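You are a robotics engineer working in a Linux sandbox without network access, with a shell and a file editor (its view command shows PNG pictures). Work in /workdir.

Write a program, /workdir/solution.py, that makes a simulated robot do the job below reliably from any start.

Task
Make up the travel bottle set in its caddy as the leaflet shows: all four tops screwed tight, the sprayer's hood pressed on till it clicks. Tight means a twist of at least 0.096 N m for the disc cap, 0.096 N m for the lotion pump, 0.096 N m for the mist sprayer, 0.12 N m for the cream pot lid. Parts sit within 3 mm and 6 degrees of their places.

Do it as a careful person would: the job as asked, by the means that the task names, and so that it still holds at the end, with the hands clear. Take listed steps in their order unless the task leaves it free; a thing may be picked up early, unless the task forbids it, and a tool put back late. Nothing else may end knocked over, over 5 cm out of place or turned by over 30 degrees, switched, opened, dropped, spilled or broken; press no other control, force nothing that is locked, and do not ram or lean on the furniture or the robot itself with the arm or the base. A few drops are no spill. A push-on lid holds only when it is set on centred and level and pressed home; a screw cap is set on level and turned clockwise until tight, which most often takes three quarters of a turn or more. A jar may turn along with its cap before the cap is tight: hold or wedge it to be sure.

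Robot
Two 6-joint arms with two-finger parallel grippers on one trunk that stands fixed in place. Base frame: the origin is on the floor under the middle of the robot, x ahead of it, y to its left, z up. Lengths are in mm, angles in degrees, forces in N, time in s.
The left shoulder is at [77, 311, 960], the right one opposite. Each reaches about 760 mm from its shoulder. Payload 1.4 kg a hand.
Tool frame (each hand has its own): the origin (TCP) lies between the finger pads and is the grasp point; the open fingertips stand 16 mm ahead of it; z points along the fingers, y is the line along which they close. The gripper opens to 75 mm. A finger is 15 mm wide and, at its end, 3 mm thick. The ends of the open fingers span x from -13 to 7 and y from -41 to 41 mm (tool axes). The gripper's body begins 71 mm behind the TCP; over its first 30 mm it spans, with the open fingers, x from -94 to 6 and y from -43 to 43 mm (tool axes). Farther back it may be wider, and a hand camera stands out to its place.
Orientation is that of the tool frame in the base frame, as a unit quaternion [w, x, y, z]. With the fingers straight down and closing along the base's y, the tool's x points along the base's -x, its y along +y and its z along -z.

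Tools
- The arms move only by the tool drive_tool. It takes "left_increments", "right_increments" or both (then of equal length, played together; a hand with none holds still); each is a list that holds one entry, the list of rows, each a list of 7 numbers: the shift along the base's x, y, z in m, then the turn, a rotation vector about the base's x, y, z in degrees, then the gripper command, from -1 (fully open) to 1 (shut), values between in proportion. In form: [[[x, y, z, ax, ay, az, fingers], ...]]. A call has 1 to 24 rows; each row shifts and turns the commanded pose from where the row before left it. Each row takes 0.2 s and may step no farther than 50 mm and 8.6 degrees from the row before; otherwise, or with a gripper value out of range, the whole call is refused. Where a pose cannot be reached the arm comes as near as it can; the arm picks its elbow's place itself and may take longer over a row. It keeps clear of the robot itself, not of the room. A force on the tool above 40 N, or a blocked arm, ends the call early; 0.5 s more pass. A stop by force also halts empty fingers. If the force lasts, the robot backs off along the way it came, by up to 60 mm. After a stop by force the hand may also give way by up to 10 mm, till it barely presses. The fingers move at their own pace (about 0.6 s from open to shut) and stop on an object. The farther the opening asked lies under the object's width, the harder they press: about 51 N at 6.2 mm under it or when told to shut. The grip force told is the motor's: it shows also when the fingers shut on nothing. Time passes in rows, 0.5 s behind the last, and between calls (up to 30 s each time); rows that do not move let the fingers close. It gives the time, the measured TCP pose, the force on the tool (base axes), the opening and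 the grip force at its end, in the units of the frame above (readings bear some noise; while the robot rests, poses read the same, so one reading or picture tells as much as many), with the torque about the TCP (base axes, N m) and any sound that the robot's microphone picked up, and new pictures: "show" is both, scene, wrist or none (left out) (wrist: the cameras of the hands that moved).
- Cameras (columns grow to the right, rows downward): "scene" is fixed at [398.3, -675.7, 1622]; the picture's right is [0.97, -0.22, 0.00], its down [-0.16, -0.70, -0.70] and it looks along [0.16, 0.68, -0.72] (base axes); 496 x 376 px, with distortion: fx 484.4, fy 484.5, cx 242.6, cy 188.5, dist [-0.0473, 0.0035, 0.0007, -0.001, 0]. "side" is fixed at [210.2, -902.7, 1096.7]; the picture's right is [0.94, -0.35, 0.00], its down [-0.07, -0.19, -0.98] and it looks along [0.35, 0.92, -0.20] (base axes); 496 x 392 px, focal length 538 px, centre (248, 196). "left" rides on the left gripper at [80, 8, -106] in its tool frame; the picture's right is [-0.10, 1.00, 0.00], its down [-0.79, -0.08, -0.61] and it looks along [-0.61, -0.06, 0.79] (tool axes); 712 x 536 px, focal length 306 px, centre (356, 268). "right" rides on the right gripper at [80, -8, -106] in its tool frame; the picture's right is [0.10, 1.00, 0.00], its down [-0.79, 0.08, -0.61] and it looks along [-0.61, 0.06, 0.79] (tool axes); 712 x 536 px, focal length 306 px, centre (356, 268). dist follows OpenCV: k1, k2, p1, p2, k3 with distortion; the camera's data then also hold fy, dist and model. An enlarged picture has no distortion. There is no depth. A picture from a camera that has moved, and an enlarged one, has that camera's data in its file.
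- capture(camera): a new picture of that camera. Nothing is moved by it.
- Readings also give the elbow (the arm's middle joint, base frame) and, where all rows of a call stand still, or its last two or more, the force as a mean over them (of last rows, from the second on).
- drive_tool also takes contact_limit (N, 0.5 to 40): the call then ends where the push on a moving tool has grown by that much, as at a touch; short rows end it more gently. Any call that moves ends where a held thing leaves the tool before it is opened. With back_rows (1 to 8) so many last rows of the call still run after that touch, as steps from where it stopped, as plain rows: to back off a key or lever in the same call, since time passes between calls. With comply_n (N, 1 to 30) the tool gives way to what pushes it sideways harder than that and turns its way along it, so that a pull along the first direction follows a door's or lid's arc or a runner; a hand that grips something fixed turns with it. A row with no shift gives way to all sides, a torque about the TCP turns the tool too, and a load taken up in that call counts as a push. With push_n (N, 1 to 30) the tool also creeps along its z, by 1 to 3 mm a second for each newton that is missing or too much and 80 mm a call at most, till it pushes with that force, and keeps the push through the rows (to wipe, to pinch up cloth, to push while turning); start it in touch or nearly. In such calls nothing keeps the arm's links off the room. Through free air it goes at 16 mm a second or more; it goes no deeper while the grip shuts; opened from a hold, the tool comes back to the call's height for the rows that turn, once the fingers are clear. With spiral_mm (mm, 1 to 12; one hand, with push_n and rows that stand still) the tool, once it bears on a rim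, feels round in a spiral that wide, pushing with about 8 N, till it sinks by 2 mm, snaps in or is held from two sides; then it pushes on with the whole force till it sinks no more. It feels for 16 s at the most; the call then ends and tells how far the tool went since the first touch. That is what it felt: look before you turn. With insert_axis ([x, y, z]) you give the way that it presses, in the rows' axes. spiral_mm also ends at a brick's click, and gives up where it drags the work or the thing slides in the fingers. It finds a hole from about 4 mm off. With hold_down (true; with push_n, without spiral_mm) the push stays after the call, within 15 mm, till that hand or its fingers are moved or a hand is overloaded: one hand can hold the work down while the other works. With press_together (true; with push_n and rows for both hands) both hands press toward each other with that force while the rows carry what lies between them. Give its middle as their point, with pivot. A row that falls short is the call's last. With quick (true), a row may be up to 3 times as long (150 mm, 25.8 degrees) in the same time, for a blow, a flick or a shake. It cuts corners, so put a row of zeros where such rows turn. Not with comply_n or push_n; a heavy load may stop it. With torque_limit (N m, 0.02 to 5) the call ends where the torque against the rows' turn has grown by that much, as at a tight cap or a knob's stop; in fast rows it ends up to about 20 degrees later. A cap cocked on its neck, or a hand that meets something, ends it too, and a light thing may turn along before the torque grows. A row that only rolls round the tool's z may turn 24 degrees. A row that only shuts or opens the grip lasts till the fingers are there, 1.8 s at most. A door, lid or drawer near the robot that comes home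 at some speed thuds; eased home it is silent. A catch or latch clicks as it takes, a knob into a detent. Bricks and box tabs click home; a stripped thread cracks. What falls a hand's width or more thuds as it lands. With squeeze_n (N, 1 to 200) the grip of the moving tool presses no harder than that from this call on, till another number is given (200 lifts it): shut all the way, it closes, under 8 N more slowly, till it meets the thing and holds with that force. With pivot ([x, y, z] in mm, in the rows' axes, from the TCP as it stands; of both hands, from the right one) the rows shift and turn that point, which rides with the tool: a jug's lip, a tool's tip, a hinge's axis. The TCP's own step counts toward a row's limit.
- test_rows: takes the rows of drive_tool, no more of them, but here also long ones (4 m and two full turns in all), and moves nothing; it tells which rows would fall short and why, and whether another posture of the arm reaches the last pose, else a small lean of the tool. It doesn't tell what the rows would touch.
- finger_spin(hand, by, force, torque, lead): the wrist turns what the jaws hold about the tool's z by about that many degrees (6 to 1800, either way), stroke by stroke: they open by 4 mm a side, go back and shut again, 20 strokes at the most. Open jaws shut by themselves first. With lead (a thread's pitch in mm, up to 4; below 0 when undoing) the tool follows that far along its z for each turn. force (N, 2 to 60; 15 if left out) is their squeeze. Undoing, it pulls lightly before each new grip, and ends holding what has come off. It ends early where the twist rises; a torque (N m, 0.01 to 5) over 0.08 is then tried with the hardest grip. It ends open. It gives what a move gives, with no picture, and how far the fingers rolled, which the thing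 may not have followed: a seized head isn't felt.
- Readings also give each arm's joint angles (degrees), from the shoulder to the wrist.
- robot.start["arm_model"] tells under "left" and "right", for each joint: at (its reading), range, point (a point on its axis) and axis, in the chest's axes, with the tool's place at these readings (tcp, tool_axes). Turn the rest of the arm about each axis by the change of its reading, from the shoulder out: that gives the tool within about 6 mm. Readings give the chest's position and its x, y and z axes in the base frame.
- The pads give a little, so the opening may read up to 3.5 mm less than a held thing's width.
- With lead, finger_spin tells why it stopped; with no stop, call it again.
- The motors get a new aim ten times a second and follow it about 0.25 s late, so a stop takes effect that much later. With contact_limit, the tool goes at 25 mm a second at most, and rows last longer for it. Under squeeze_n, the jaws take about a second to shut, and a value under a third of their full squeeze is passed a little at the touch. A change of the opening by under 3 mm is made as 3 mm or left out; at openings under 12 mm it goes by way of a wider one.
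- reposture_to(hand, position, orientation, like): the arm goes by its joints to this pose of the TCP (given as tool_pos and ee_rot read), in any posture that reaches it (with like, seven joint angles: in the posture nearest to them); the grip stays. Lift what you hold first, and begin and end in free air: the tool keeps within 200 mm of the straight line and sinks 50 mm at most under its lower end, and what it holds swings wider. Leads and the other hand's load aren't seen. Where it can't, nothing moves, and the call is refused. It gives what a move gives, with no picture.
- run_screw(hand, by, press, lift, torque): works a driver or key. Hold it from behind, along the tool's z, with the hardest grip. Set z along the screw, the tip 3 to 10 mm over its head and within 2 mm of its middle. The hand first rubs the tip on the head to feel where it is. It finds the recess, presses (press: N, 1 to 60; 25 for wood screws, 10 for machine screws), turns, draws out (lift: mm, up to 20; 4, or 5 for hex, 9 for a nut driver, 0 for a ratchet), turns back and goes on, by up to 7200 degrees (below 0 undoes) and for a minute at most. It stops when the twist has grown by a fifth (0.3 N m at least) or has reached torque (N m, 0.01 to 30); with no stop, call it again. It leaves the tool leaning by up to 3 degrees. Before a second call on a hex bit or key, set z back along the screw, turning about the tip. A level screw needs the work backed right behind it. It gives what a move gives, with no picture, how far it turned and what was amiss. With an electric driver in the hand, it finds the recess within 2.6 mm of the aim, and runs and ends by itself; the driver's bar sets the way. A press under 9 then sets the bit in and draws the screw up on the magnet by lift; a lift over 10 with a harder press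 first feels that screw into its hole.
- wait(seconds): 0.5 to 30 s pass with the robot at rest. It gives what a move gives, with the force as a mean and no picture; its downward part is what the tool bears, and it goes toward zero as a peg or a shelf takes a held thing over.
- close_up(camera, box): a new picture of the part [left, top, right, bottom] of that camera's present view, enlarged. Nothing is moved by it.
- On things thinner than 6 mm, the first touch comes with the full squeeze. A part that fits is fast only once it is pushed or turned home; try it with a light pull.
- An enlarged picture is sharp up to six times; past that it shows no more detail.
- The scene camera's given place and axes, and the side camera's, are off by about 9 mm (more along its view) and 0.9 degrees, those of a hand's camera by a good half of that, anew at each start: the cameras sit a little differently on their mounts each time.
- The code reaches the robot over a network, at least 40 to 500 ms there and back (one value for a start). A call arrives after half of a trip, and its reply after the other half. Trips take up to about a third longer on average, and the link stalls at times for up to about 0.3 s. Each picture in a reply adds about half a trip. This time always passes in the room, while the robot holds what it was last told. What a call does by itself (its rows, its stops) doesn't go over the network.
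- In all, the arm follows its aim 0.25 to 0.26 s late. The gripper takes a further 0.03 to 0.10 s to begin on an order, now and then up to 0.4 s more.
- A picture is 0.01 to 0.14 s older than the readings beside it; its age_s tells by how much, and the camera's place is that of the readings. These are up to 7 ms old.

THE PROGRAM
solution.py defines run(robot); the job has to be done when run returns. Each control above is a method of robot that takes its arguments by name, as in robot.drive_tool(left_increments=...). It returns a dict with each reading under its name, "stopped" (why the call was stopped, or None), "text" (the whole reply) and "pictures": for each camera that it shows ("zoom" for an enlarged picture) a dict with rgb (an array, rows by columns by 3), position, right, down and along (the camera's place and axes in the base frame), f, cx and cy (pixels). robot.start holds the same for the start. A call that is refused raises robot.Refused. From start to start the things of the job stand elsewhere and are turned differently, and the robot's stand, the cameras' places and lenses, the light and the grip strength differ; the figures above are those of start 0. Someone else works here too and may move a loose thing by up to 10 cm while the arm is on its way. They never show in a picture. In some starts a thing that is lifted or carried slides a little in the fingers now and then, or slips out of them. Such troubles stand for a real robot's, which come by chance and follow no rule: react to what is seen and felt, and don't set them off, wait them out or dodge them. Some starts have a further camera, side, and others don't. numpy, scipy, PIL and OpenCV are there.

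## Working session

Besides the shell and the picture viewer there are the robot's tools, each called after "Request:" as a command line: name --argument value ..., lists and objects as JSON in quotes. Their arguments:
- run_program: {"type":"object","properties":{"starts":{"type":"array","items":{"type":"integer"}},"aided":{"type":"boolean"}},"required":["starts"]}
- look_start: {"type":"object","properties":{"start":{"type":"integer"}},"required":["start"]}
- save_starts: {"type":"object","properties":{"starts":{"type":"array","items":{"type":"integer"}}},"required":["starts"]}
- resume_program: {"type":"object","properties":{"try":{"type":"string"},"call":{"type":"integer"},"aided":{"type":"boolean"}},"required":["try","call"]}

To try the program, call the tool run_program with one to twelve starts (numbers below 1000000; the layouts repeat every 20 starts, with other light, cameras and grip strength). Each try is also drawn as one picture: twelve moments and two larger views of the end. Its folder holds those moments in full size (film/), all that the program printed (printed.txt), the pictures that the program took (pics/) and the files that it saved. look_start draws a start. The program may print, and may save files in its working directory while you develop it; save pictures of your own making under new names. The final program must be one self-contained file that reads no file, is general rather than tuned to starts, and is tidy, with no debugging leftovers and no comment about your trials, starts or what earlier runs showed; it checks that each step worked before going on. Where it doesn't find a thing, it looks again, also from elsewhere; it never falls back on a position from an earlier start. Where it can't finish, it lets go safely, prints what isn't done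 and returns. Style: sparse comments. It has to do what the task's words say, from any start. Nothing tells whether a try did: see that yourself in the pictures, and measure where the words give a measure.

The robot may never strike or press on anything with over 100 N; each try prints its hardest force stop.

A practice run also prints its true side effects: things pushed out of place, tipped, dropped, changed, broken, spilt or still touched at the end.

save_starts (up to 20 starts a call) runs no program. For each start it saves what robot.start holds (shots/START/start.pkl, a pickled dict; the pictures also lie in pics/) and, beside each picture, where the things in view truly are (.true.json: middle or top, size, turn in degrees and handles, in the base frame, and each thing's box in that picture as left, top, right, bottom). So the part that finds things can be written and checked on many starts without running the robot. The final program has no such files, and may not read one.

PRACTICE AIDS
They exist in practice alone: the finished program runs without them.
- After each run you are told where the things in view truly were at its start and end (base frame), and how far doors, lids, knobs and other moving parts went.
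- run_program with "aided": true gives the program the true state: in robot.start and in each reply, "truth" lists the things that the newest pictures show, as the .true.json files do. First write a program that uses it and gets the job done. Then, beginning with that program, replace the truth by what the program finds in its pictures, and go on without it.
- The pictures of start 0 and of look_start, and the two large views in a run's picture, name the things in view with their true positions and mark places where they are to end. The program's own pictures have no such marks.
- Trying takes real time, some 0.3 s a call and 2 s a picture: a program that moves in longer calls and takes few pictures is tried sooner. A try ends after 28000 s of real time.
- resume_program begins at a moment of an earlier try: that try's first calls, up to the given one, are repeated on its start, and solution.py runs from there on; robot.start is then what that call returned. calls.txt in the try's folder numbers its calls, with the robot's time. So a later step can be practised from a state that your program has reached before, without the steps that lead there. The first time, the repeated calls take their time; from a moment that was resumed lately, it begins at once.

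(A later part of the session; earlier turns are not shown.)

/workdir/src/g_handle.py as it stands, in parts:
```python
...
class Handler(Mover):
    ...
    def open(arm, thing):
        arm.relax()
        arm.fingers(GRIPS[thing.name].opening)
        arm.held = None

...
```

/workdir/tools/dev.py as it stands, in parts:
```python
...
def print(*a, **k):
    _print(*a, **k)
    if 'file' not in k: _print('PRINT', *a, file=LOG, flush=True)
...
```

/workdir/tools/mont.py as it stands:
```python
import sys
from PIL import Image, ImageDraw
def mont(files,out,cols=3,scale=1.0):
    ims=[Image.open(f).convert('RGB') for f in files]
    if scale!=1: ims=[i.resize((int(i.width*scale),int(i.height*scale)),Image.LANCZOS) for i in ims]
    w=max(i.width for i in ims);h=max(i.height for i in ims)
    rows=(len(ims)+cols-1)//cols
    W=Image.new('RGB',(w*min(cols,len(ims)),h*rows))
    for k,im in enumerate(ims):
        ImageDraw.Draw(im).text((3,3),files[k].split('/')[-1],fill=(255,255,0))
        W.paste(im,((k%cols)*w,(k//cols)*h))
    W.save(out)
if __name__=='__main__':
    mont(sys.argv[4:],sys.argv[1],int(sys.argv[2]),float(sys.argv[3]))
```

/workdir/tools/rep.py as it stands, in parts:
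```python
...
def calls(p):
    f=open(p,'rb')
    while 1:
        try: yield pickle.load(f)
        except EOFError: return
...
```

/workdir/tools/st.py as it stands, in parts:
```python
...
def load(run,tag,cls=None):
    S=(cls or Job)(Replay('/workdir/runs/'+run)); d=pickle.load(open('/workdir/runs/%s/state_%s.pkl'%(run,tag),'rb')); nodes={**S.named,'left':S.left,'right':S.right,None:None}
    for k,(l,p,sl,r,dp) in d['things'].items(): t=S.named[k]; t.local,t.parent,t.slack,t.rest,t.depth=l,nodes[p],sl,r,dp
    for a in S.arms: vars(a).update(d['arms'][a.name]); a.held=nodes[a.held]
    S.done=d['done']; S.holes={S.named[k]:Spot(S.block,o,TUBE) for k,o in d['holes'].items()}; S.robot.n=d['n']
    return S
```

```bash
cd /workdir; cat src/d_arm.py; cat src/f_motion.py
```

```text
# ---------------------------------------------------------------- the arms

UPPER_ARM, FOREARM, WRIST_LINK, WRIST_TO_TOOL = 264.0, 252.2, 73.9, np.array([44.6, 0.0, 166.1])
LOWEST = np.array([-140, -50, 36, -82, -80, -112])  # the elbow is kept well bent
HIGHEST = np.array([140, 110, 165, 82, 80, 112])
FRICTION = np.array([0.11, 0.47, 0.03, 0.14, 0.18, 0.13])  # degrees by which a joint trails
STIFFNESS = np.radians([80, 80, 80, 10, 10, 10])  # N m per degree


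def hand_turn(heading, tilt):
    """Fingers down, then tilted forward and headed; they close level."""
    return rot(UP * heading) @ rot((0, -tilt, 0)) @ np.diag([-1.0, 1.0, -1.0])


def posture(shoulder, T):
    """Joint angles, joint axes and a point on each, for a pose of the tool."""
    R = T[:3, :3]
    wrist = T[:3, 3] - R @ WRIST_TO_TOOL
    heading = np.arctan2(wrist[1] - shoulder[1], wrist[0] - shoulder[0])
    out = np.array([np.cos(heading), np.sin(heading), 0])
    side = np.array([-out[1], out[0], 0])
    link = unit(R[:, 2] - R[:, 2] @ side * side)
    knuckle, hinge = wrist - WRIST_LINK * link, shoulder + 20 * out
    r, z = (knuckle - hinge) @ out, (knuckle - hinge)[2]
    bend = np.arccos(np.clip((r * r + z * z - UPPER_ARM ** 2 - FOREARM ** 2) / (2 * UPPER_ARM * FOREARM), -1, 1))
    rise = np.arctan2(z, r) + np.arctan2(FOREARM * np.sin(bend), UPPER_ARM + FOREARM * np.cos(bend))
    elbow = hinge + UPPER_ARM * (np.cos(rise) * out + np.sin(rise) * UP)
    pitch, swing = np.arctan2(link @ out, -link[2]), np.cross(link, side)
    angles = np.degrees([heading, np.pi / 2 - rise, bend, np.pi / 2 + rise - bend - pitch,
                         np.arcsin(R[:, 2] @ side), np.arctan2(R[:, 1] @ swing, -R[:, 0] @ swing)])
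    angles += (0, 0, 13.8, -13.8, 0, 0)
    return angles, np.array([UP, side, side, side, swing, R[:, 2]]), np.array([shoulder, hinge, elbow, knuckle, wrist, wrist])


def bent(T, axes, points, angles):
    for R, point in zip(rot(axes * angles[:, None])[::-1], points[::-1]):
        T = pose(point - R @ point, R) @ T
    return T


def levers(place, axes, points):
    """Takes a force (N) and a torque (N m) at the place to the joints' torques."""
    return np.c_[np.cross(axes, place - points) / 1000, axes]


class Arm:
    """One arm with its camera. T is where the tool truly is, by a model of how the readings err.

    The model's terms: joint offsets, the base's pose, sag, backlash, the tool's pose, and a rest
    that fades as the arm moves on.
    """

    USUAL = np.r_[np.zeros(12), 0.03, 0.18, 0.31, 0.2, -0.13, -0.08, np.zeros(12)]
    SPREAD = np.r_[0.7, 1.2, 1.5, 3.5, 1.8, 3, 25, 25, 25, 0.6, 0.6, 1.5, 0.04, 0.1, 0.12, 0.4, 0.03, 0.04,
                   2, 1, 2.5, 0.3, 0.3, 0.3, 0.5, 0.5, 0.5, 0.1, 0.1, 0.1]

    def __init__(self, robot, name):
        self.robot, self.name, self.sign = robot, name, 1 if name == 'left' else -1
        self.shoulder = np.array(robot.start['chest position']) + (60, 300 * self.sign, 0)
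        self.terms, self.terms_cov = self.USUAL.copy(), np.diag(self.SPREAD ** 2)
        self.play, self.reading, self.held, self.heard = np.zeros(6), None, None, ''
        self.white = WHITE
        self.note(robot.start)
        self.mount = self.given_mount = inv(self.reading) @ Picture(robot.start['pictures'][name]).given
        self.grip, self.command = self.opening, self.reading
        self.lead, self.droop, self.adrift = np.zeros(6), np.zeros(6), 0

    @property
    def camera(self):
        return self.T @ self.mount

    def solids(self):
        return [(self.T, solid) for solid in hand_solids(round(self.opening))]

    def points(self, opening=None):
        return hand_points(round(self.opening if opening is None else opening), tuple(self.mount[:3, 3].round()))

    def model(self, reading, play):
        """The true pose for a reading, and its slope in the model's terms."""
        _, axes, points = posture(self.shoulder, reading)
        place, x = reading[:3, 3], self.terms
        weights = [((points[1] + points[2]) / 2, 1.0), ((points[2] + points[3]) / 2, 0.8),
                   ((points[3] + points[4]) / 2, 0.4), (0.55 * points[4] + 0.45 * place, 1.0)]
        load = np.array([sum(np.cross(at - points[j], -0.00981 * mass * UP) @ axes[j] for at, mass in weights[j - 1:])
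                         for j in range(1, 5)])
        offsets = x[:6] + np.r_[0, load * x[12:16], 0] + (play[0] * x[16], 0, 0, 0, play[4] * x[17], 0)
        T = bent(reading @ pose(x[18:21], rot(x[21:24])), axes, points, offsets)
        T = nudged(shifted(turn_about(self.shoulder, x[9:12]) @ T, x[6:9]), x[24:])
        J = np.vstack([np.radians(np.cross(axes, place - points)).T, axes.T])
        base = np.eye(6)
        base[:3, 3:] = np.radians(np.cross(np.eye(3), place - self.shoulder)).T
        return T, np.c_[J, base, J[:, 1:5] * load, (J * play)[:, [0, 4]], np.kron(np.eye(2), T[:3, :3]), np.eye(6)]

    def reading_for(self, T, play=None, rounds=3):
        reading = nudged(T, gap(self.reading, self.T))
        for _ in range(rounds):
            reading = nudged(reading, gap(T, self.model(reading, self.play if play is None else play)[0]))
        return reading

    def played(self, play, a, b):
        return np.clip(play + (posture(self.shoulder, b)[0] - posture(self.shoulder, a)[0]) / 0.15, -1, 1)

    def room(self, T):
        """Degrees to the nearest joint's limit at this pose; below 0 it is out of reach."""
        angles = posture(self.shoulder, self.reading_for(T, rounds=1))[0]
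        return min((angles - LOWEST).min(), (HIGHEST - angles).min())

    def covariance(self):
        return self.slope @ self.terms_cov @ self.slope.T

    def loosen(self, keep, extra=0.0):
        self.terms[24:] *= keep
        self.terms_cov[24:] *= keep
        self.terms_cov[:, 24:] *= keep
        self.terms_cov[24:, 24:] += np.diag(self.SPREAD[24:] ** 2 * (1 - keep ** 2 + extra ** 2))

    def doubt(self):
        """Leaves room for a fault in what has been learnt."""
        self.terms_cov = self.terms_cov + np.diag((0.1 * self.SPREAD) ** 2)

    def learn(self, expected, covariance):
        """Takes T, as a picture has placed it, into the model."""
        seen, before = self.T, self.covariance()
        gain = self.terms_cov @ self.slope.T @ np.linalg.inv(before)
        for _ in range(3):
            self.terms += gain @ gap(seen, self.model(self.reading, self.play)[0])
        self.terms_cov -= gain @ (before - covariance) @ gain.T
        self.terms_cov = (self.terms_cov + self.terms_cov.T) / 2
        self.loosen(1.0, 0.3)
        self.T, self.slope = self.model(self.reading, self.play)

    def note(self, reply):
        w, x, y, z = reply[self.name + '_ee_rot']
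        reading = pose(reply[self.name + '_tool_pos'], Rotation.from_quat([x, y, z, w]).as_matrix())
        if self.reading is not None:
            d = gap(reading, self.reading)
            self.play = self.played(self.play, self.reading, reading)
            self.loosen(np.exp(-(norm(d[:3]) + 3 * norm(d[3:])) / 120))
        self.reading, self.opening = reading, reply[self.name + '_opening']
        self.twist, self.heard = reply[self.name + '_ft_torque'][2], str(reply.get('heard') or '')
        self.T, self.slope = self.model(reading, self.play)

    def picture(self, pause):
        """A picture by the hand's camera, once the arm has come to rest."""
        for _ in range(4):
            if pause:
                self.note(self.robot.wait(seconds=0.7))
            picture = Picture(self.robot.capture(camera=self.name)['pictures'][self.name])
            d = gap(picture.given, self.reading @ self.given_mount)
            pause = norm(d[:3]) > 1.2 or norm(d[3:]) > 0.3
            if not pause:
                break
        return picture

    def lag(self):
        """How far each joint is held back from its command, beyond friction and droop."""
        lag = posture(self.shoulder, self.command)[0] - posture(self.shoulder, self.reading)[0]
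        return lag - self.lead * FRICTION - self.droop

    def drive(self, commands, **options):
        fingers = float(np.clip(1 - self.grip / 37.5, -1, 1))
        stops = [self.command] + commands
        commands = [T for a, b in zip(stops, commands) for T in between(a, b, 45, 8)] + commands[-1:] * 2
        for k in range(0, len(commands), 24):
            part = commands[k:k + 24]
            rows = [[*map(float, gap(b, a) / (1000, 1000, 1000, 1, 1, 1)), fingers]
                    for a, b in zip([self.command] + part, part)]
            try:
                reply = self.robot.drive_tool(**{self.name + '_increments': [rows]}, **options)
            except self.robot.Refused as refusal:
                return str(refusal)
            self.note(reply)
            self.command = part[-1]
            if reply['stopped'] or 'out of reach' in reply['text']:
                self.command, self.lead, self.adrift = self.reading, np.zeros(6), 2
                return reply['stopped'] or 'out of reach'
        return None

    def follow(self, path, push=None):
        """Moves the tool through true poses, exerting a force and torque at each if given."""
        commands, reading, play = [], self.reading, self.play
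        for k, T in enumerate(path):
            before = posture(self.shoulder, reading)[0]
            play = self.played(play, reading, self.reading_for(T, play, 1))
            reading = self.reading_for(T, play)
            angles, axes, points = posture(self.shoulder, reading)
            self.lead = np.clip(self.lead + (angles - before) / 0.08, -1, 1)
            offsets = self.lead * FRICTION + self.droop
            if push is not None:
                offsets = offsets + levers(reading[:3, 3], axes, points) @ push[k] / STIFFNESS
            commands.append(bent(reading, axes, points, offsets))
        return self.drive(commands)

    def glide(self, path):
        """Moves through free air, which shows how the arm droops or, after a stop, where its command lies."""
        stopped = self.follow(path)
        if stopped:
            raise Trouble(f'the {self.name} arm was stopped: {stopped}')
        if self.adrift:
            self.command = bent(self.reading, *posture(self.shoulder, self.reading)[1:], self.lead * FRICTION + self.droop)
            self.adrift -= 1
        elif np.abs(self.lag()).max() < 1.5:
            self.droop = self.droop + 0.5 * self.lag()

    def settle(self, T, shift=0.8, turn=0.6, tries=6):
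        for _ in range(tries):
            d = gap(T, self.T)
            if norm(d[:3] * (1, 1, 0.6)) < shift and norm(d[3:]) < turn:
                break
            self.glide(between(self.T, T, 10, 3))

    def fingers(self, opening, squeeze=None):
        self.grip = opening
        self.drive([self.command] * (4 if squeeze else 1), **({'squeeze_n': squeeze} if squeeze else {}))

    def relax(self):
        """Takes the load off what the hand touches."""
        self.follow([self.T])


# ---------------------------------------------------------------- moving among the things

PAD_CORNER = np.array([6.7, 0.0, 16.0])
# Where a hand looks at the board from: x, y, z, heading and tilt.
LOOKOUTS = (((-165, 130, 230, -20, 12), (-60, 150, 200, -20, 18), (-130, 60, 190, 5, 30)),
            ((-190, 20, 220, 0, 20), (-110, 240, 200, -45, 25), (-20, 70, 200, -15, 40)))


def grip_pose(place, heading, tilt, height, past):
    """The tool's pose with the pads' lowest corner so high over a place, and so far past it."""
    R = hand_turn(heading, tilt)
    return pose(place + height * UP + past * rot(UP * heading)[:, 0] - R @ PAD_CORNER, R)


def ahead(T):
    """The level direction in which a hand points."""
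    return rot(UP * heading_of(T))[:, 0]


def inward(arm, T):
    """The level direction from a pose to the arm's shoulder."""
    return unit((arm.shoulder - T[:3, 3]) * (1, 1, 0))


def drawn_back(arm, T, distances):
    """The pose, then the pose drawn back along the hand and toward the shoulder by each distance."""
    return [T] + [shifted(T, far * way) for far in distances for way in (-ahead(T), inward(arm, T))]


class Mover(Scene):

    def extent(self, arm, T, opening=None, load=True):
        """Points all over the hand, and over what it holds, at a pose."""
        P = arm.points(opening)
        if arm.held and load:
            tube = grid((0,), (0,), range(-int(TUBE) * (arm.held.name in TUBED), 1, 6))
            P = np.vstack([P, apply(arm.held.local, np.vstack([arm.held.shape.spots, arm.held.shape.corners, tube]))])
        return apply(T, P)

    def clearance(self, arm, T, opening=None, load=True):
        """The least gap between the hand, with what it holds, and anything else."""
        P = self.extent(arm, T, opening, load)
        least = min(40.0, P[:, 2].min() - self.board.place[2] + BOARD[2])
        for thing in self.things:
            if thing.known and arm not in thing.line():
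                Q = apply(inv(thing.T), P)
                Q = Q[((Q > thing.shape.corners.min(0) - least) & (Q < thing.shape.corners.max(0) + least)).all(1)]
                if len(Q):
                    least = min([least] + [solid.distance(Q).min() for solid in thing.shape.solids])
        return least

    def ease(self, arm, poses, opening):
        """How comfortably the hand, without its load, takes these poses; below 0 it cannot."""
        ease = 10.0
        for T in poses:
            ease = min(ease, arm.room(T) - 3)
            if ease >= 0:
                ease = min(ease, 3 * (self.clearance(arm, T, opening, load=False) - 2))
            if ease < 0:
                break
        return ease

    def access(self, arm, T, opening):
        """How comfortably the open hand gets to a pose and away, and the pose that it comes from."""
        ease, back = self.ease(arm, [T], opening), -ahead(T)
        shifts = -55 * T[:3, 2], 45 * UP + 20 * back, 55 * back + 15 * UP, 55 * UP, 50 * UP + 15 * inward(arm, T)
        best = (-99, shifted(T, shifts[0]))
        for k, shift in enumerate(shifts):
            if ease - k / 2 > best[0]:
                way = self.ease(arm, between(T, shifted(T, shift), 12), opening)
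                best = max(best, (min(ease, way) - k / 2, shifted(T, shift)), key=first)
        return best

    def raised(self, arm, T, height):
        """The pose moved up, and back as far as the reach asks, till hand and load are so high over the board."""
        lift = max(0.0, self.board.place[2] + height - self.extent(arm, T)[:, 2].min())
        return max(drawn_back(arm, shifted(T, lift * UP), range(20, 161, 20)), key=lambda P: min(arm.room(P), 3))

    def route(self, arm, goal, straight):
        """A short clear way to the goal: straight if that is allowed, or up, across and down."""
        stops, top = [arm.T, goal], max(arm.T[2, 3], goal[2, 3])
        ends = [(T[:3, 3], self.clearance(arm, T) - 1.5, arm.room(T) - 1) for T in stops]
        ways = [(0, (0, 1))] * straight
        for lift in (0, 15, 30, 50, 75, 100, 130):
            k = len(stops)
            for T in stops[:2]:
                stops += drawn_back(arm, shifted(T, (top + lift - T[2, 3]) * UP), (40, 90, 150))
            ways += [(1 + lift + 12 * (i + j), (0, k + i, k + 7 + j, 1)) for i in range(7) for j in range(7)]

        @cache
        def leg(i, j, margin):
            """The steps from stop to stop, or None. Near its ends a way may be as cramped as they are."""
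            path = between(stops[i], stops[j]) if norm(gap(stops[i], stops[j])) > 1 else []
            for T in path[::-3] + path:
                needs = np.min([(margin, 0)] + [np.add(least, 0.15 * norm(T[:3, 3] - end)) for end, *least in ends], 0)
                if self.clearance(arm, T) < needs[0] or arm.room(T) < needs[1]:
                    return None
            return path
        for margin, (_, way) in product((14, 7, 2), sorted(ways)):
            legs = list(zip(way, way[1:]))
            if all(leg(i, j, margin) is not None for i, j in legs[::2] + legs[1::2]):
                return [T for i, j in legs for T in leg(i, j, margin)]
        raise Trouble(f'no clear way for the {arm.name} arm')

    def travel(self, arm, goal, straight=True):
        path = self.route(arm, goal, straight)
        if path:
            arm.glide(path)

    def park(self, arm):
        goal = pose(arm.shoulder + (310, 70 * arm.sign, 20), hand_turn(0, 60))
        if norm(gap(goal, arm.T)) > 40:
            self.travel(arm, goal, straight=False)

    def make_way(self, arm):
        self.park(self.right if arm is self.left else self.left)

    def calibrate(self):
        """Finds each camera's seat on its hand, the board, and what one hand sees on it."""
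        stands = ((330, 60, 30, 70), (270, 130, 60, 85), (330, 0, 70, 50))

        def go(arm, x, y, z, tilt):
            arm.glide(between(arm.T, pose(arm.shoulder + (x, y * arm.sign, z), hand_turn(0, tilt)), 30, 6))
        for arm in self.arms:
            if not any(go(arm, *stand) or self.find_mount(arm) for stand in stands):
                raise Trouble(f"the {arm.name} hand's fingers were not seen")
        for stand in stands[1:] + stands[:1]:
            if self.find_board():
                return self.find_missing(self.overview(self.left, LOOKOUTS[0]))
            for arm in self.arms:
                go(arm, *stand)
        raise Trouble('the board was not found')

    def overview(self, arm, lookouts):
        """Views of the whole board by one hand."""
        self.make_way(arm)
        views = []
        for x, y, z, heading, tilt in lookouts:
            place = apply(self.board.T, (x, y * arm.sign, z))
            self.travel(arm, self.raised(arm, pose(place, hand_turn(heading * arm.sign, tilt)), 150), False)
            views.append(self.look(arm).freeze())
        return views

    def review(self, views):
        """Forgets the things that the views do not show where they are taken to be."""
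        totals = {thing: np.zeros(4) for thing in views[0].things[1:]}
        for view in views:
            view.fit(view.eye.T, totals)
            for thing, total in totals.items():
                shown, share = view.share(thing)
                total += shown, shown * share, thing.support, thing.support * thing.match
        say('   review', *['%s %.2f/%.1f %.2f/%d' % (t.name, v[1] / (v[0] + .01), v[0], v[3] / (v[2] + 1), v[2]) for t, v in totals.items()])
        for thing, (shown, gain, support, hits) in totals.items():
            colour, edges = (gain + 0.1) / (shown + 0.5), (hits + 30) / (support + 50)
            if thing.rest is None:
                gone = edges + colour / 2 < 0.6
            else:
                gone = edges < (0.8 if colour < -0.5 else 0.35)
            if gone and thing.known:
                thing.lose()

    def find_missing(self, views):
        for thing in self.things[1:]:
            if thing.local is None and (thing.name not in TUBED or self.block.known):
                if self.search(views, thing) and thing.name == 'pump':
                    self.find_nozzle(views)
        self.review(views)

    def survey(self):
        """Finds all things that are not where they were last seen."""
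        views = []
        for lookouts in LOOKOUTS:
            for arm in sorted(self.arms, key=lambda arm: abs(arm.T[1, 3])):
                views += self.overview(arm, lookouts)
            self.review(views)
            self.find_missing(views)
            missing = [thing.name for thing in self.things if not thing.known]
            if not missing:
                return
        raise Trouble('not found: ' + ', '.join(missing))
```

```bash
cd /workdir; cat src/e_scene.py; ls runs/024_start38 | head -30; sed -n '596,622p' runs/024_start38/calls.txt | cut -c1-420; cat tools/dev.py
```

```text
# ---------------------------------------------------------------- finding things

FAIR_MATCH = 0.55


class Scene:
    """The robot and what it knows of the things."""

    def __init__(self, robot):
        self.robot = robot
        self.left, self.right = self.arms = Arm(robot, 'left'), Arm(robot, 'right')
        self.things = [
            Thing('board', board_shape(), 180), Thing('caddy', caddy_shape(), 360), Thing('block', block_shape(), 180),
            *(Thing(colour, bottle_shape(colour), 90) for colour in ('green', 'orange', 'blue')),
            Thing('pot', pot_shape(), 90), Thing('disc', disc_shape()),
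            Thing('lid', lid_shape()), Thing('hood', hood_shape()),
            Thing('sprayer', sprayer_shape()), Thing('pump', pump_shape(), 360)]
        self.named = {t.name: t for t in self.things}
        self.board, self.caddy, self.block = self.things[:3]

    def look(self, arm, *things):
        """Takes a picture and fits the scene to it. The things named may have shifted a little."""
        for thing in self.things:
            if thing.rest is not None:
                thing.local = thing.rest
        before, doubt = [thing.local for thing in self.things], arm.terms_cov.copy()
        for attempt in range(3):
            view = View(arm, arm.picture(pause=attempt > 0), self.things)
            expected, astray = arm.T, attempt == 2
            if astray:
                arm.loosen(1.0, 6)
            view.balance()
            spread = np.sqrt(np.diag(arm.covariance()))
            if spread[:3].max() > 1.3 or spread[3:].max() > 0.35:
                view.aim(3 if spread[:3].max() > 10 or astray else 1)
                view.balance()
            covariance = view.fit(expected, things)
            for thing in things:
                if thing.support > 40 and thing.match < 0.7:
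                    fitted, least = view.state(), max(thing.match + 0.1, 0.68)
                    view.snap(thing)
                    other = view.fit(expected, things)
                    if thing.match > least:
                        covariance = other
                    else:
                        view.restore(fitted)
            if view.match() >= FAIR_MATCH + 0.1 * astray:
                for thing, local in zip(self.things, before):
                    if thing.match < 0.5:
                        thing.local = local
                arm.learn(expected, covariance)
                return view
            say('      poor look %.2f' % view.match())
            if not astray:
                ratings = view.state()[1]
            view.restore((expected, [(local, *rating[1:]) for local, rating in zip(before, ratings)]))
        arm.terms_cov = doubt
        return view

    def find_board(self):
        """Finds the grey board on the wooden table in the overhead picture. Gives whether it was found."""
        picture = Picture(self.robot.capture(camera='scene')['pictures']['scene'])
        hue = cv2.GaussianBlur(picture.tones[..., :2], (0, 0), 1.5) - WHITE[:2]
        grey = np.exp(-(hue ** 2).sum(2) / 0.04) - np.exp(-((hue - (0.27, -0.45)) ** 2).sum(2) / 0.08)

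        def score(draws, out):
            nudges = np.c_[draws[:, :3], 0 * draws[:, :2], draws[:, 3]]
            total = 0
            for side in (-1, 1):
                pixels = picture.project(picture.given, scatter(rim(side * out, 30), np.zeros(3), nudges))[0]
                total = total - side * (grey[picture.index(pixels)] * picture.inside(pixels)).mean(1) / 2
            return total
        places = grid(range(380, 780, 20), range(-400, 401, 20), range(660, 860, 40), range(-40, 41, 5))
        best = places[np.concatenate([score(part, 20) for part in np.array_split(places, 20)]).argmax()]
        best = best + seek(lambda d: score(best + d, 12) + score(best + d, 5), (15, 15, 25, 3))[0]
        say('board', best, score(best[None], 10))
        if score(best[None], 10)[0] < 0.35:
            return False
        self.board.put(upright(best[:3], best[3]), None, FIXED)
        return True

    def ground(self, places):
        """The height of the board, or of the table beside it, under the places."""
        on = (np.abs(apply(inv(self.board.T), places)[..., :2]) < BOARD[:2]).all(-1)
        return self.board.place[2] - BOARD[2] * ~on

    def search(self, views, thing):
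        """Searches the views for the thing, standing anywhere. Gives whether it was found."""
        if thing.name in TUBED:
            places = apply(self.block.T, grid((0,), range(-60, 61, 2), (BLOCK_HEIGHT,)))
        else:
            step = 10 if thing in (self.caddy, self.block) else 6
            places = apply(self.board.T, grid(range(-190, 191, step), range(-330, 331, step), (0,)))
            places[:, 2] = self.ground(places)
        for other in self.things[3:]:
            if other is not thing and other.known:
                places = places[np.linalg.norm(places - other.place, axis=1) > 20]
        reach = {'caddy': 60, 'block': 60, 'pump': 0}.get(thing.name, thing.period / 2)
        yaws = yaw_of(self.board.T) + (np.arange(-reach, reach, 10 if reach == 60 else 30) if reach else np.zeros(1))
        rates, best = [view.evidence(thing, 200) for view in views], (-1, None)
        for yaw in yaws:
            turns = np.tile(rot(UP * yaw), (len(places), 1, 1))
            gain = sum(rate(places, turns)[0] for rate in rates)
            if gain.max() > best[0]:
                best = gain.max(), upright(places[gain.argmax()], yaw)
        say('   search', thing.name, '%.2f' % best[0], apply(inv(self.board.T), best[1][:3, 3]) + (575, 25, 0))
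        if best[0] < 0.4:
            return False
        thing.put(best[1], *((self.block, STANDING, TUBE) if thing.name in TUBED else ()))
        clearest = views[np.argmax([rate(best[1][None, :3, 3], best[1][None, :3, :3])[0][0] for rate in rates])]
        clearest.snap(thing, 2.5)
        return True

    def find_nozzle(self, views, reach=180):
        """Turns the pump about its axis to where it suits the views best."""
        pump = self.named['pump']
        T, rates, scores = pump.T, [view.evidence(pump, 2000) for view in views], []
        for yaw in range(-reach, reach, 6):
            pump.move(T @ upright((0, 0, 0), yaw))
            score = sum(rate(pump.place[None], pump.T[None, :3, :3])[0, 0] for rate in rates) - abs(yaw) / reach / 10
            for view in views:
                P, tangents, _, _ = view.edges([pump])
                if len(P):
                    score += view.edge_merit(P, tangents, pump.place)(np.zeros((1, 6)))[0] * len(P) / 20
            scores.append((score, pump.T))
        pump.move(max(scores, key=first)[1])

    def find_mount(self, arm):
        """Finds where the camera sits on the hand, from the outline of the fingers. Gives whether they were seen."""
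        eye = Eye(arm.name, arm.mount, 6, 0.35)
        for opening in (75, 0):
            arm.fingers(opening)
            picture, expected = Picture(self.robot.capture(camera=arm.name)['pictures'][arm.name]), eye.T
            if opening:
                P = grid((6,), range(-75, 76, 2), range(-45, 40, 2))
                hand = [(np.eye(4), solid) for solid in hand_solids(opening)]
                inside, near = (hidden(eye.T[:3, 3], P, hand, margin) for margin in (-0.1, -9))
                P, sides = P[near], np.where(inside[near], 1 / inside.sum(), -1 / (near & ~inside).sum())
                dark = -np.clip(picture.tones[..., 2], 3.9, 4.6)

                def score(shifts):
                    return dark[picture.index(picture.project(eye.T, P - shifts[:, None])[0])] @ sides
                eye.T = shifted(eye.T, seek(score, (7, 7, 7))[0])
            fingers = Thing('fingers', finger_shape(opening))
            fingers.put(np.eye(4), None, FIXED)
            eye.learn(expected, View(eye, picture, [fingers]).fit(expected, [fingers], (7, 5, 4, 3, 2, 2)))
            say('fingers', arm.name, opening, '%.2f' % fingers.match, eye.T[:3, 3])
            if fingers.match < 0.7:
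                return False
        arm.mount, arm.given_mount = eye.T, inv(arm.reading) @ picture.given
        return True
calls.pkl
calls.txt
film
film.png
log.txt
looks.pkl
ov
pics
printed.txt
solution.py
state_blue.pkl
state_disc.pkl
state_disc_on.pkl
state_green.pkl
state_orange.pkl
state_pot.pkl
state_pump.pkl
state_pump_on.pkl
596 918.7 s drive_tool
597 919.9 s drive_tool
598 922.1 s drive_tool
599 924.1 s drive_tool
600 924.1 s capture
601 925.5 s drive_tool
602 926.7 s drive_tool
603 927.9 s drive_tool
604 929.0 s drive_tool
605 930.2 s drive_tool
606 931.4 s drive_tool
607 932.5 s drive_tool
608 933.7 s drive_tool
609 934.9 s drive_tool
610 936.0 s drive_tool
611 937.2 s drive_tool
612 938.4 s drive_tool
613 940.0 s drive_tool
614 941.2 s drive_tool
615 942.4 s drive_tool
616 945.4 s drive_tool
617 946.9 s drive_tool
618 951.6 s drive_tool
619 951.6 s capture
620 956.1 s drive_tool
621 956.1 s capture
622 959.0 s drive_tool


# ================================================================ dev hooks
import pickle, time, os, traceback, sys
np.set_printoptions(precision=2, suppress=True, linewidth=220)
exec(open('/workdir/tools/draw.py').read())
LOG = open('log.txt', 'w')
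def say(*a): print(*a, file=LOG, flush=True)
_print = print
def print(*a, **k):
    _print(*a, **k)
    if 'file' not in k: _print('PRINT', *a, file=LOG, flush=True)
Job.done=property(lambda S:{t.name for t in S.things if t.done},lambda S,v:[setattr(t,'done',t.name in v) for t in S.things])
class Spy:
    def __init__(s, robot):
        s.r, s.start, s.Refused, s.n, s.t = robot, robot.start, robot.Refused, 0, 0; s.truth = None
        s.f = open('calls.pkl', 'wb'); s.keep('start', {}, robot.start)
    def keep(s, name, k, r):
        r = dict(r); r['pictures'] = {c: {a: b for a, b in p.items() if a != 'rgb'} for c, p in (r.get('pictures') or {}).items()}
        pickle.dump((name, k, r), s.f); s.f.flush()
    def __getattr__(s, name):
        def call(**k):
            r = getattr(s.r, name)(**k); s.n += 1; s.keep(name, k, r); s.t = r.get('time', s.t); s.truth = r.get('truth')
            extra = {a: b for a, b in r.items() if a not in s.start and a not in ('truth','stops so far','taken') and 'mean force' not in a and 'joints allow' not in a and b}
            if r.get('stopped') or (extra and name not in('capture','close_up')): say('  #%d' % s.n, name, 'stopped:', r.get('stopped'), extra)
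            return r
        return call
TRUE=dict(green='green refill bottle',orange='orange refill bottle',blue='blue refill bottle',pot='pink cream pot',disc='disc cap',pump='lotion pump',sprayer='mist sprayer',hood='sprayer hood',lid='cream pot lid',caddy='bottle caddy')
_look = Scene.look
def look(self, eye, *things, **k):
    pickle.dump(dict(snapshot(self),arm=eye.name,named=[t.name for t in things]),LOOKS); LOOKS.flush()
    T0, before = eye.T, {t: t.T for t in self.things if t.known}; t0 = time.time()
    v = _look(self, eye, *things, **k); n = self.robot.n
    say('#%d t=%.0f look %s innov' % (n, self.robot.t, eye.name), gap(eye.T, T0), 'all %.2f' % v.match(), ' '.join('%s:%.2f/%d%s' % (t.name, t.match, t.support, gap(t.T, before[t]).round(1) if t in things or t.parent is eye else '') for t in v.things if t.support and (t in things or t.match < .6 or t.parent is eye or t is self.board)), '%.1fs' % (time.time() - t0))
    tr=getattr(self.robot,'truth',None) or []; tr=tr['things'] if isinstance(tr,dict) else tr
    for t in v.things:
        for d in tr:
            if d['name']==TRUE.get(t.name) and (t in things or t.parent is eye):
                B=pose((575,25,748))@inv(self.board.T)@t.T; mid=t.shape.middle*(t.name not in('pump','sprayer'))+(t.name in('pump','sprayer'))*np.array([0,0,-12.])
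                say('      %s est-true'%t.name,(apply(B,mid)-d['centre']).round(1),'lean %.1f/%s'%(lean_of(B),d.get('tilt')),'yaw %.0f/%s'%(yaw_of(B),d.get('yaw')),d.get('foot_top_z'))
    os.makedirs('ov', exist_ok=True)
    cv2.imwrite('ov/%03d.jpg' % n, overlay(v)[:, :, ::-1], [1, 85])
    return v
Scene.look = look
LOOKS=open('looks.pkl','wb')
def snapshot(S):
    return dict(n=S.robot.n, things={t.name: (t.local, t.parent and t.parent.name, t.slack, t.rest, t.depth) for t in S.things},
        arms={a.name: {k: (v if k != 'held' else v and v.name) for k, v in vars(a).items() if k not in ('robot', 'reply')} for a in S.arms},
        done=S.done, holes={t.name: h.offset for t, h in S.holes.items()})
def save_state(S, tag):
    pickle.dump(snapshot(S), open('state_%s.pkl' % tag, 'wb'))
    say('STATE', tag, 'call', S.robot.n)
def load_state(S, path):
    d = pickle.load(open(path, 'rb')); nodes = {**S.named, 'left': S.left, 'right': S.right, None: None}
    for k, (l, p, sl, r, dp) in d['things'].items(): t = S.named[k]; t.local, t.parent, t.slack, t.rest, t.depth = l, nodes[p], sl, r, dp
    for a in S.arms: vars(a).update(d['arms'][a.name]); a.held = nodes[a.held]
    S.done = d['done']; S.holes = {S.named[k]: Spot(S.block, o, TUBE) for k, o in d['holes'].items()}
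def guarded(f):
    def run(robot):
        try: f(Spy(robot))
        except Exception: say(traceback.format_exc()); print(traceback.format_exc()[-200:])
    return run
def resume(robot,cls,run,tag,base=None):
    g={}; src=open('/workdir/tools/rep.py').read(); exec('import glob,pickle,os,cv2\n'+src[src.index('def calls'):],g)
    S=cls(g['Replay']('/workdir/runs/'+(base or run))); load_state(S,'/workdir/runs/%s/state_%s.pkl'%(run,tag)); S.robot=robot
    for a in S.arms: a.robot=robot
    robot.n=pickle.load(open('/workdir/runs/%s/state_%s.pkl'%(run,tag),'rb'))['n']
    return S
```

```bash
cd /workdir; cat > /tmp/c.py <<'E'
import pickle,sys,numpy as np
np.set_printoptions(precision=2,suppress=True,linewidth=200)
run,a,b,arm=sys.argv[1],int(sys.argv[2]),int(sys.argv[3]),sys.argv[4]
f=open(f'/workdir/runs/{run}/calls.pkl','rb'); n=-1
while True:
    try: name,k,r=pickle.load(f)
    except EOFError: break
    n+=1
    if a<=n<=b:
        rows=k.get(arm+'_increments')
        tot=np.sum(rows[0],0)[:6]*[1000,1000,1000,1,1,1] if rows else None
        print(n,name,len(rows[0]) if rows else '',tot,r.get(arm+'_tool_pos'),r.get(arm+'_contact_force'),r.get(arm+'_ft_torque'),r.get(arm+'_opening'),r.get(arm+'_joint angles'),r.get('stopped'), r.get('heard'))
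        if len(sys.argv)>5:
            tr=r.get('truth') or []; tr=tr['things'] if isinstance(tr,dict) else tr
            for d in tr:
                if any(w in d['name'] for w in sys.argv[5:]) and 'centre' in d: print('        ',d['name'],d['centre'],d.get('tilt'),d.get('yaw'))
E
python3 /tmp/c.py 024_start38 598 622 right 'mist' blue
```

```text
598 drive_tool 8 [ -0.25  -1.47 -30.07  -0.51   0.76  -0.11] [668.0, 60.9, 872.9] [-0.1, 1.0, 0.2] [-0.02, -0.01, 0.0] 24.9 [26.0, 67.0, 0.0, 51.8, -7.3, 68.0, -5.8] None None
         blue refill bottle [655.0, 79.0, 798.0] 0 -92.0
         mist sprayer [655.0, 77.0, 875.0] 0 -58.0
599 drive_tool 7 [ -0.6    0.21 -25.96   0.11   0.13   0.1 ] [667.1, 60.4, 845.1] [-0.6, 0.1, -0.3] [-0.02, -0.01, 0.03] 24.9 [26.0, 69.6, 0.0, 53.0, -11.0, 68.0, -5.8] None None
         blue refill bottle [655.0, 79.0, 798.0] 0 -92.0
         mist sprayer [655.0, 76.0, 847.0] 0 -58.0
600 capture  None None None None None None None None
         blue refill bottle [655.0, 79.0, 798.0] 0 -92.0
         mist sprayer [655.0, 76.0, 847.0] 0 -58.0
601 drive_tool 3 [-0.93  2.64 -4.19 -0.25  0.53  1.39] [667.1, 61.5, 839.5] [-0.9, 0.3, 0.6] [0.0, 0.04, -0.03] 24.9 [25.8, 71.0, 0.0, 50.8, -9.3, 66.8, -6.3] None None
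         blue refill bottle [655.0, 79.0, 798.0] 0 -92.0
         mist sprayer [654.0, 78.0, 841.0] 1 -57.0
602 drive_tool 3 [ 0.03  4.03  6.06  0.32 -0.61 -0.14] [666.6, 63.8, 841.4] [0.0, -0.4, 0.0] [0.0, 0.0, -0.01] 24.9 [26.0, 70.9, 0.0, 51.0, -9.8, 67.0, -6.2] None None
         blue refill bottle [655.0, 79.0, 798.0] 0 -92.0
         mist sprayer [655.0, 78.0, 843.0] 1 -57.0
603 drive_tool 3 [-2.6   1.84 -4.44 -0.15  0.6   0.58] [665.8, 65.0, 841.0] [-1.4, 0.0, 0.7] [0.01, 0.01, 0.01] 24.9 [26.1, 71.0, 0.0, 50.9, -9.6, 66.8, -6.2] None None
         blue refill bottle [655.0, 79.0, 798.0] 0 -92.0
         mist sprayer [654.0, 78.0, 843.0] 1 -57.0
604 drive_tool 3 [ 1.02  0.2   2.75  0.17 -0.23 -0.3 ] [665.9, 65.3, 841.3] [-0.6, -0.1, 0.2] [-0.01, 0.0, -0.01] 24.9 [26.2, 71.0, 0.0, 50.6, -9.3, 67.0, -6.2] None None
         blue refill bottle [655.0, 79.0, 798.0] 0 -92.0
         mist sprayer [654.0, 79.0, 843.0] 1 -57.0
605 drive_tool 3 [-0.35  0.19 -6.15  0.09 -0.08  0.25] [666.5, 66.1, 840.7] [-0.5, 0.3, -0.2] [-0.01, 0.03, -0.02] 24.9 [26.1, 71.2, 0.0, 50.9, -10.4, 66.6, -6.1] None None
         blue refill bottle [655.0, 79.0, 798.0] 0 -92.0
         mist sprayer [655.0, 80.0, 843.0] 0 -57.0
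606 drive_tool 3 [ 0.75 -0.62 -3.61 -0.08 -0.14 -0.15] [665.9, 65.4, 833.8] [0.2, 0.4, -0.1] [0.0, 0.03, -0.01] 24.9 [26.1, 71.8, 0.0, 51.2, -11.2, 66.8, -6.1] None None
         blue refill bottle [655.0, 79.0, 798.0] 0 -92.0
         mist sprayer [655.0, 79.0, 836.0] 0 -57.0
607 drive_tool 3 [-0.33 -0.66 -4.97 -0.13  0.26 -0.08] [665.9, 65.0, 829.5] [-2.5, -1.1, -0.4] [0.02, -0.01, 0.01] 24.9 [26.1, 72.3, 0.0, 50.8, -10.8, 66.8, -6.1] None None
         blue refill bottle [655.0, 79.0, 798.0] 0 -92.0
         mist sprayer [654.0, 79.0, 832.0] 1 -57.0
608 drive_tool 3 [ 0.86 -0.21 -3.06  0.04 -0.34 -0.  ] [666.8, 65.4, 826.6] [-1.4, -0.5, 0.2] [-0.01, -0.01, -0.04] 24.9 [26.1, 72.9, 0.0, 50.4, -11.3, 66.9, -6.3] None None
         blue refill bottle [655.0, 79.0, 798.0] 0 -92.0
         mist sprayer [655.0, 79.0, 829.0] 1 -57.0
609 drive_tool 3 [-0.21 -0.2  -4.46  0.1   0.23 -0.13] [667.1, 64.9, 823.3] [-1.8, -1.1, 0.2] [0.0, 0.05, 0.0] 24.9 [26.1, 73.4, 0.0, 50.3, -11.6, 66.9, -6.3] None None
         blue refill bottle [655.0, 79.0, 799.0] 0 -92.0
         mist sprayer [655.0, 80.0, 825.0] 1 -57.0
610 drive_tool 3 [ 0.13 -0.33 -3.99  0.01  0.01 -0.  ] [667.8, 65.8, 822.9] [-1.7, -1.9, 1.4] [-0.05, 0.04, 0.0] 24.9 [26.1, 73.6, 0.0, 50.2, -12.0, 66.9, -6.2] None None
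         blue refill bottle [656.0, 80.0, 799.0] 0 -92.0
         mist sprayer [656.0, 80.0, 825.0] 0 -57.0
611 drive_tool 3 [-7.26 -3.69 -7.83 -1.45  2.81 -0.07] [667.0, 64.8, 822.7] [1.5, 0.4, 1.6] [0.07, -0.03, 0.0] 24.9 [26.1, 73.2, 0.0, 51.0, -12.5, 66.9, -6.2] None None
         blue refill bottle [655.0, 80.0, 798.0] 0 -92.0
         mist sprayer [655.0, 80.0, 825.0] 0 -57.0
612 drive_tool 3 [ -6.5   -4.18 -17.24  -1.31   2.48  -0.15] [666.9, 63.9, 822.3] [0.6, 0.3, 2.8] [0.04, -0.1, -0.02] 24.9 [26.0, 73.3, 0.0, 50.7, -11.8, 66.9, -6.3] None None
         blue refill bottle [655.0, 80.0, 798.0] 0 -92.0
         mist sprayer [656.0, 80.0, 825.0] 0 -57.0
613 drive_tool 3 [ -7.95  -4.86 -20.76  -1.46   2.73  -0.2 ] [668.5, 64.8, 824.4] [1.7, 0.4, -1.2] [0.02, 0.02, -0.04] 24.9 [26.0, 73.5, 0.0, 49.9, -11.7, 66.9, -6.2] stopped in row 3 (right hand): the arm was blocked; the commanded pose is now the measured one None
         blue refill bottle [656.0, 80.0, 799.0] 1 -92.0
         mist sprayer [656.0, 80.0, 826.0] 1 -57.0
614 drive_tool  None [668.4, 64.7, 823.8] [0.9, 0.2, 0.4] [0.04, -0.03, 0.0] 24.9 [26.0, 73.6, 0.0, 49.9, -11.7, 66.9, -6.2] None None
         blue refill bottle [656.0, 80.0, 799.0] 1 -92.0
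         mist sprayer [656.0, 80.0, 826.0] 1 -57.0
615 drive_tool 3 [ 0.83  1.33  4.23  0.21 -0.5   0.1 ] [668.2, 65.1, 823.3] [0.5, 0.3, -0.8] [0.0, 0.01, 0.02] 24.9 [26.1, 73.6, 0.0, 50.0, -11.8, 66.9, -6.1] None None
         blue refill bottle [655.0, 80.0, 799.0] 1 -92.0
         mist sprayer [656.0, 80.0, 826.0] 1 -57.0
616 drive_tool 12 [-0.54  0.96 84.46  0.01 -0.26 -0.06] [665.2, 63.8, 897.9] [-0.6, 0.2, -1.1] [0.02, -0.01, 0.04] 24.9 [26.1, 65.9, 0.0, 46.9, 0.3, 67.0, -6.3] None None
         blue refill bottle [652.0, 77.0, 871.0] 2 -92.0
         mist sprayer [652.0, 78.0, 898.0] 2 -57.0
617 drive_tool 4 [-0.32  0.09 28.18 -0.   -0.01  0.  ] [665.0, 63.8, 927.1] [0.4, -0.4, 0.1] [0.05, 0.0, 0.04] 24.9 [26.1, 64.3, 0.0, 43.6, 5.1, 67.0, -6.3] None None
         blue refill bottle [651.0, 77.0, 900.0] 1 -92.0
         mist sprayer [651.0, 77.0, 927.0] 1 -57.0
618 drive_tool 20 [-268.75 -190.84   42.6   -37.74   52.6   -25.31] [398.7, -123.8, 977.7] [1.4, 0.6, 0.3] [0.01, 0.01, 0.01] 24.9 [26.5, 29.5, 0.0, 67.1, 77.4, 89.6, 7.0] None None
         blue refill bottle [357.0, -124.0, 947.0] 63 -99.0
         mist sprayer [379.0, -116.0, 959.0] 63 -78.0
619 capture  None None None None None None None None
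         blue refill bottle [357.0, -124.0, 947.0] 63 -99.0
         mist sprayer [379.0, -116.0, 959.0] 63 -78.0
620 drive_tool 9 [103.21 -17.56 -40.85   2.87  -4.31  -0.37] [499.4, -143.3, 944.7] [2.1, -0.2, 0.6] [-0.02, 0.04, -0.01] 24.9 [19.0, 48.7, 0.0, 42.5, 78.0, 88.2, 0.2] None None
         blue refill bottle [458.0, -146.0, 912.0] 58 -103.0
         mist sprayer [479.0, -139.0, 926.0] 58 -80.0
621 capture  None None None None None None None None
         blue refill bottle [458.0, -146.0, 911.0] 58 -103.0
         mist sprayer [479.0, -139.0, 925.0] 58 -80.0
622 drive_tool 9 [-47.39  94.24  12.3   -3.16 -13.85 -24.04] [447.7, -52.2, 938.8] [1.0, 0.2, -1.7] [0.02, 0.03, 0.05] 24.9 [35.4, 36.6, 0.0, 65.2, 62.7, 106.9, 36.9] None None
         blue refill bottle [408.0, -39.0, 898.0] 48 -135.0
         mist sprayer [428.0, -40.0, 917.0] 48 -106.0
```

```bash
cd /workdir; ls runs/024_start38/ov | tail -20; python3 tools/mont.py /tmp/m.png 3 0.7 runs/024_start38/ov/{593,600,619,621,625,641}.jpg
```

```text
576.jpg
580.jpg
582.jpg
584.jpg
588.jpg
590.jpg
593.jpg
600.jpg
619.jpg
621.jpg
625.jpg
628.jpg
630.jpg
632.jpg
634.jpg
636.jpg
638.jpg
641.jpg
643.jpg
645.jpg
```

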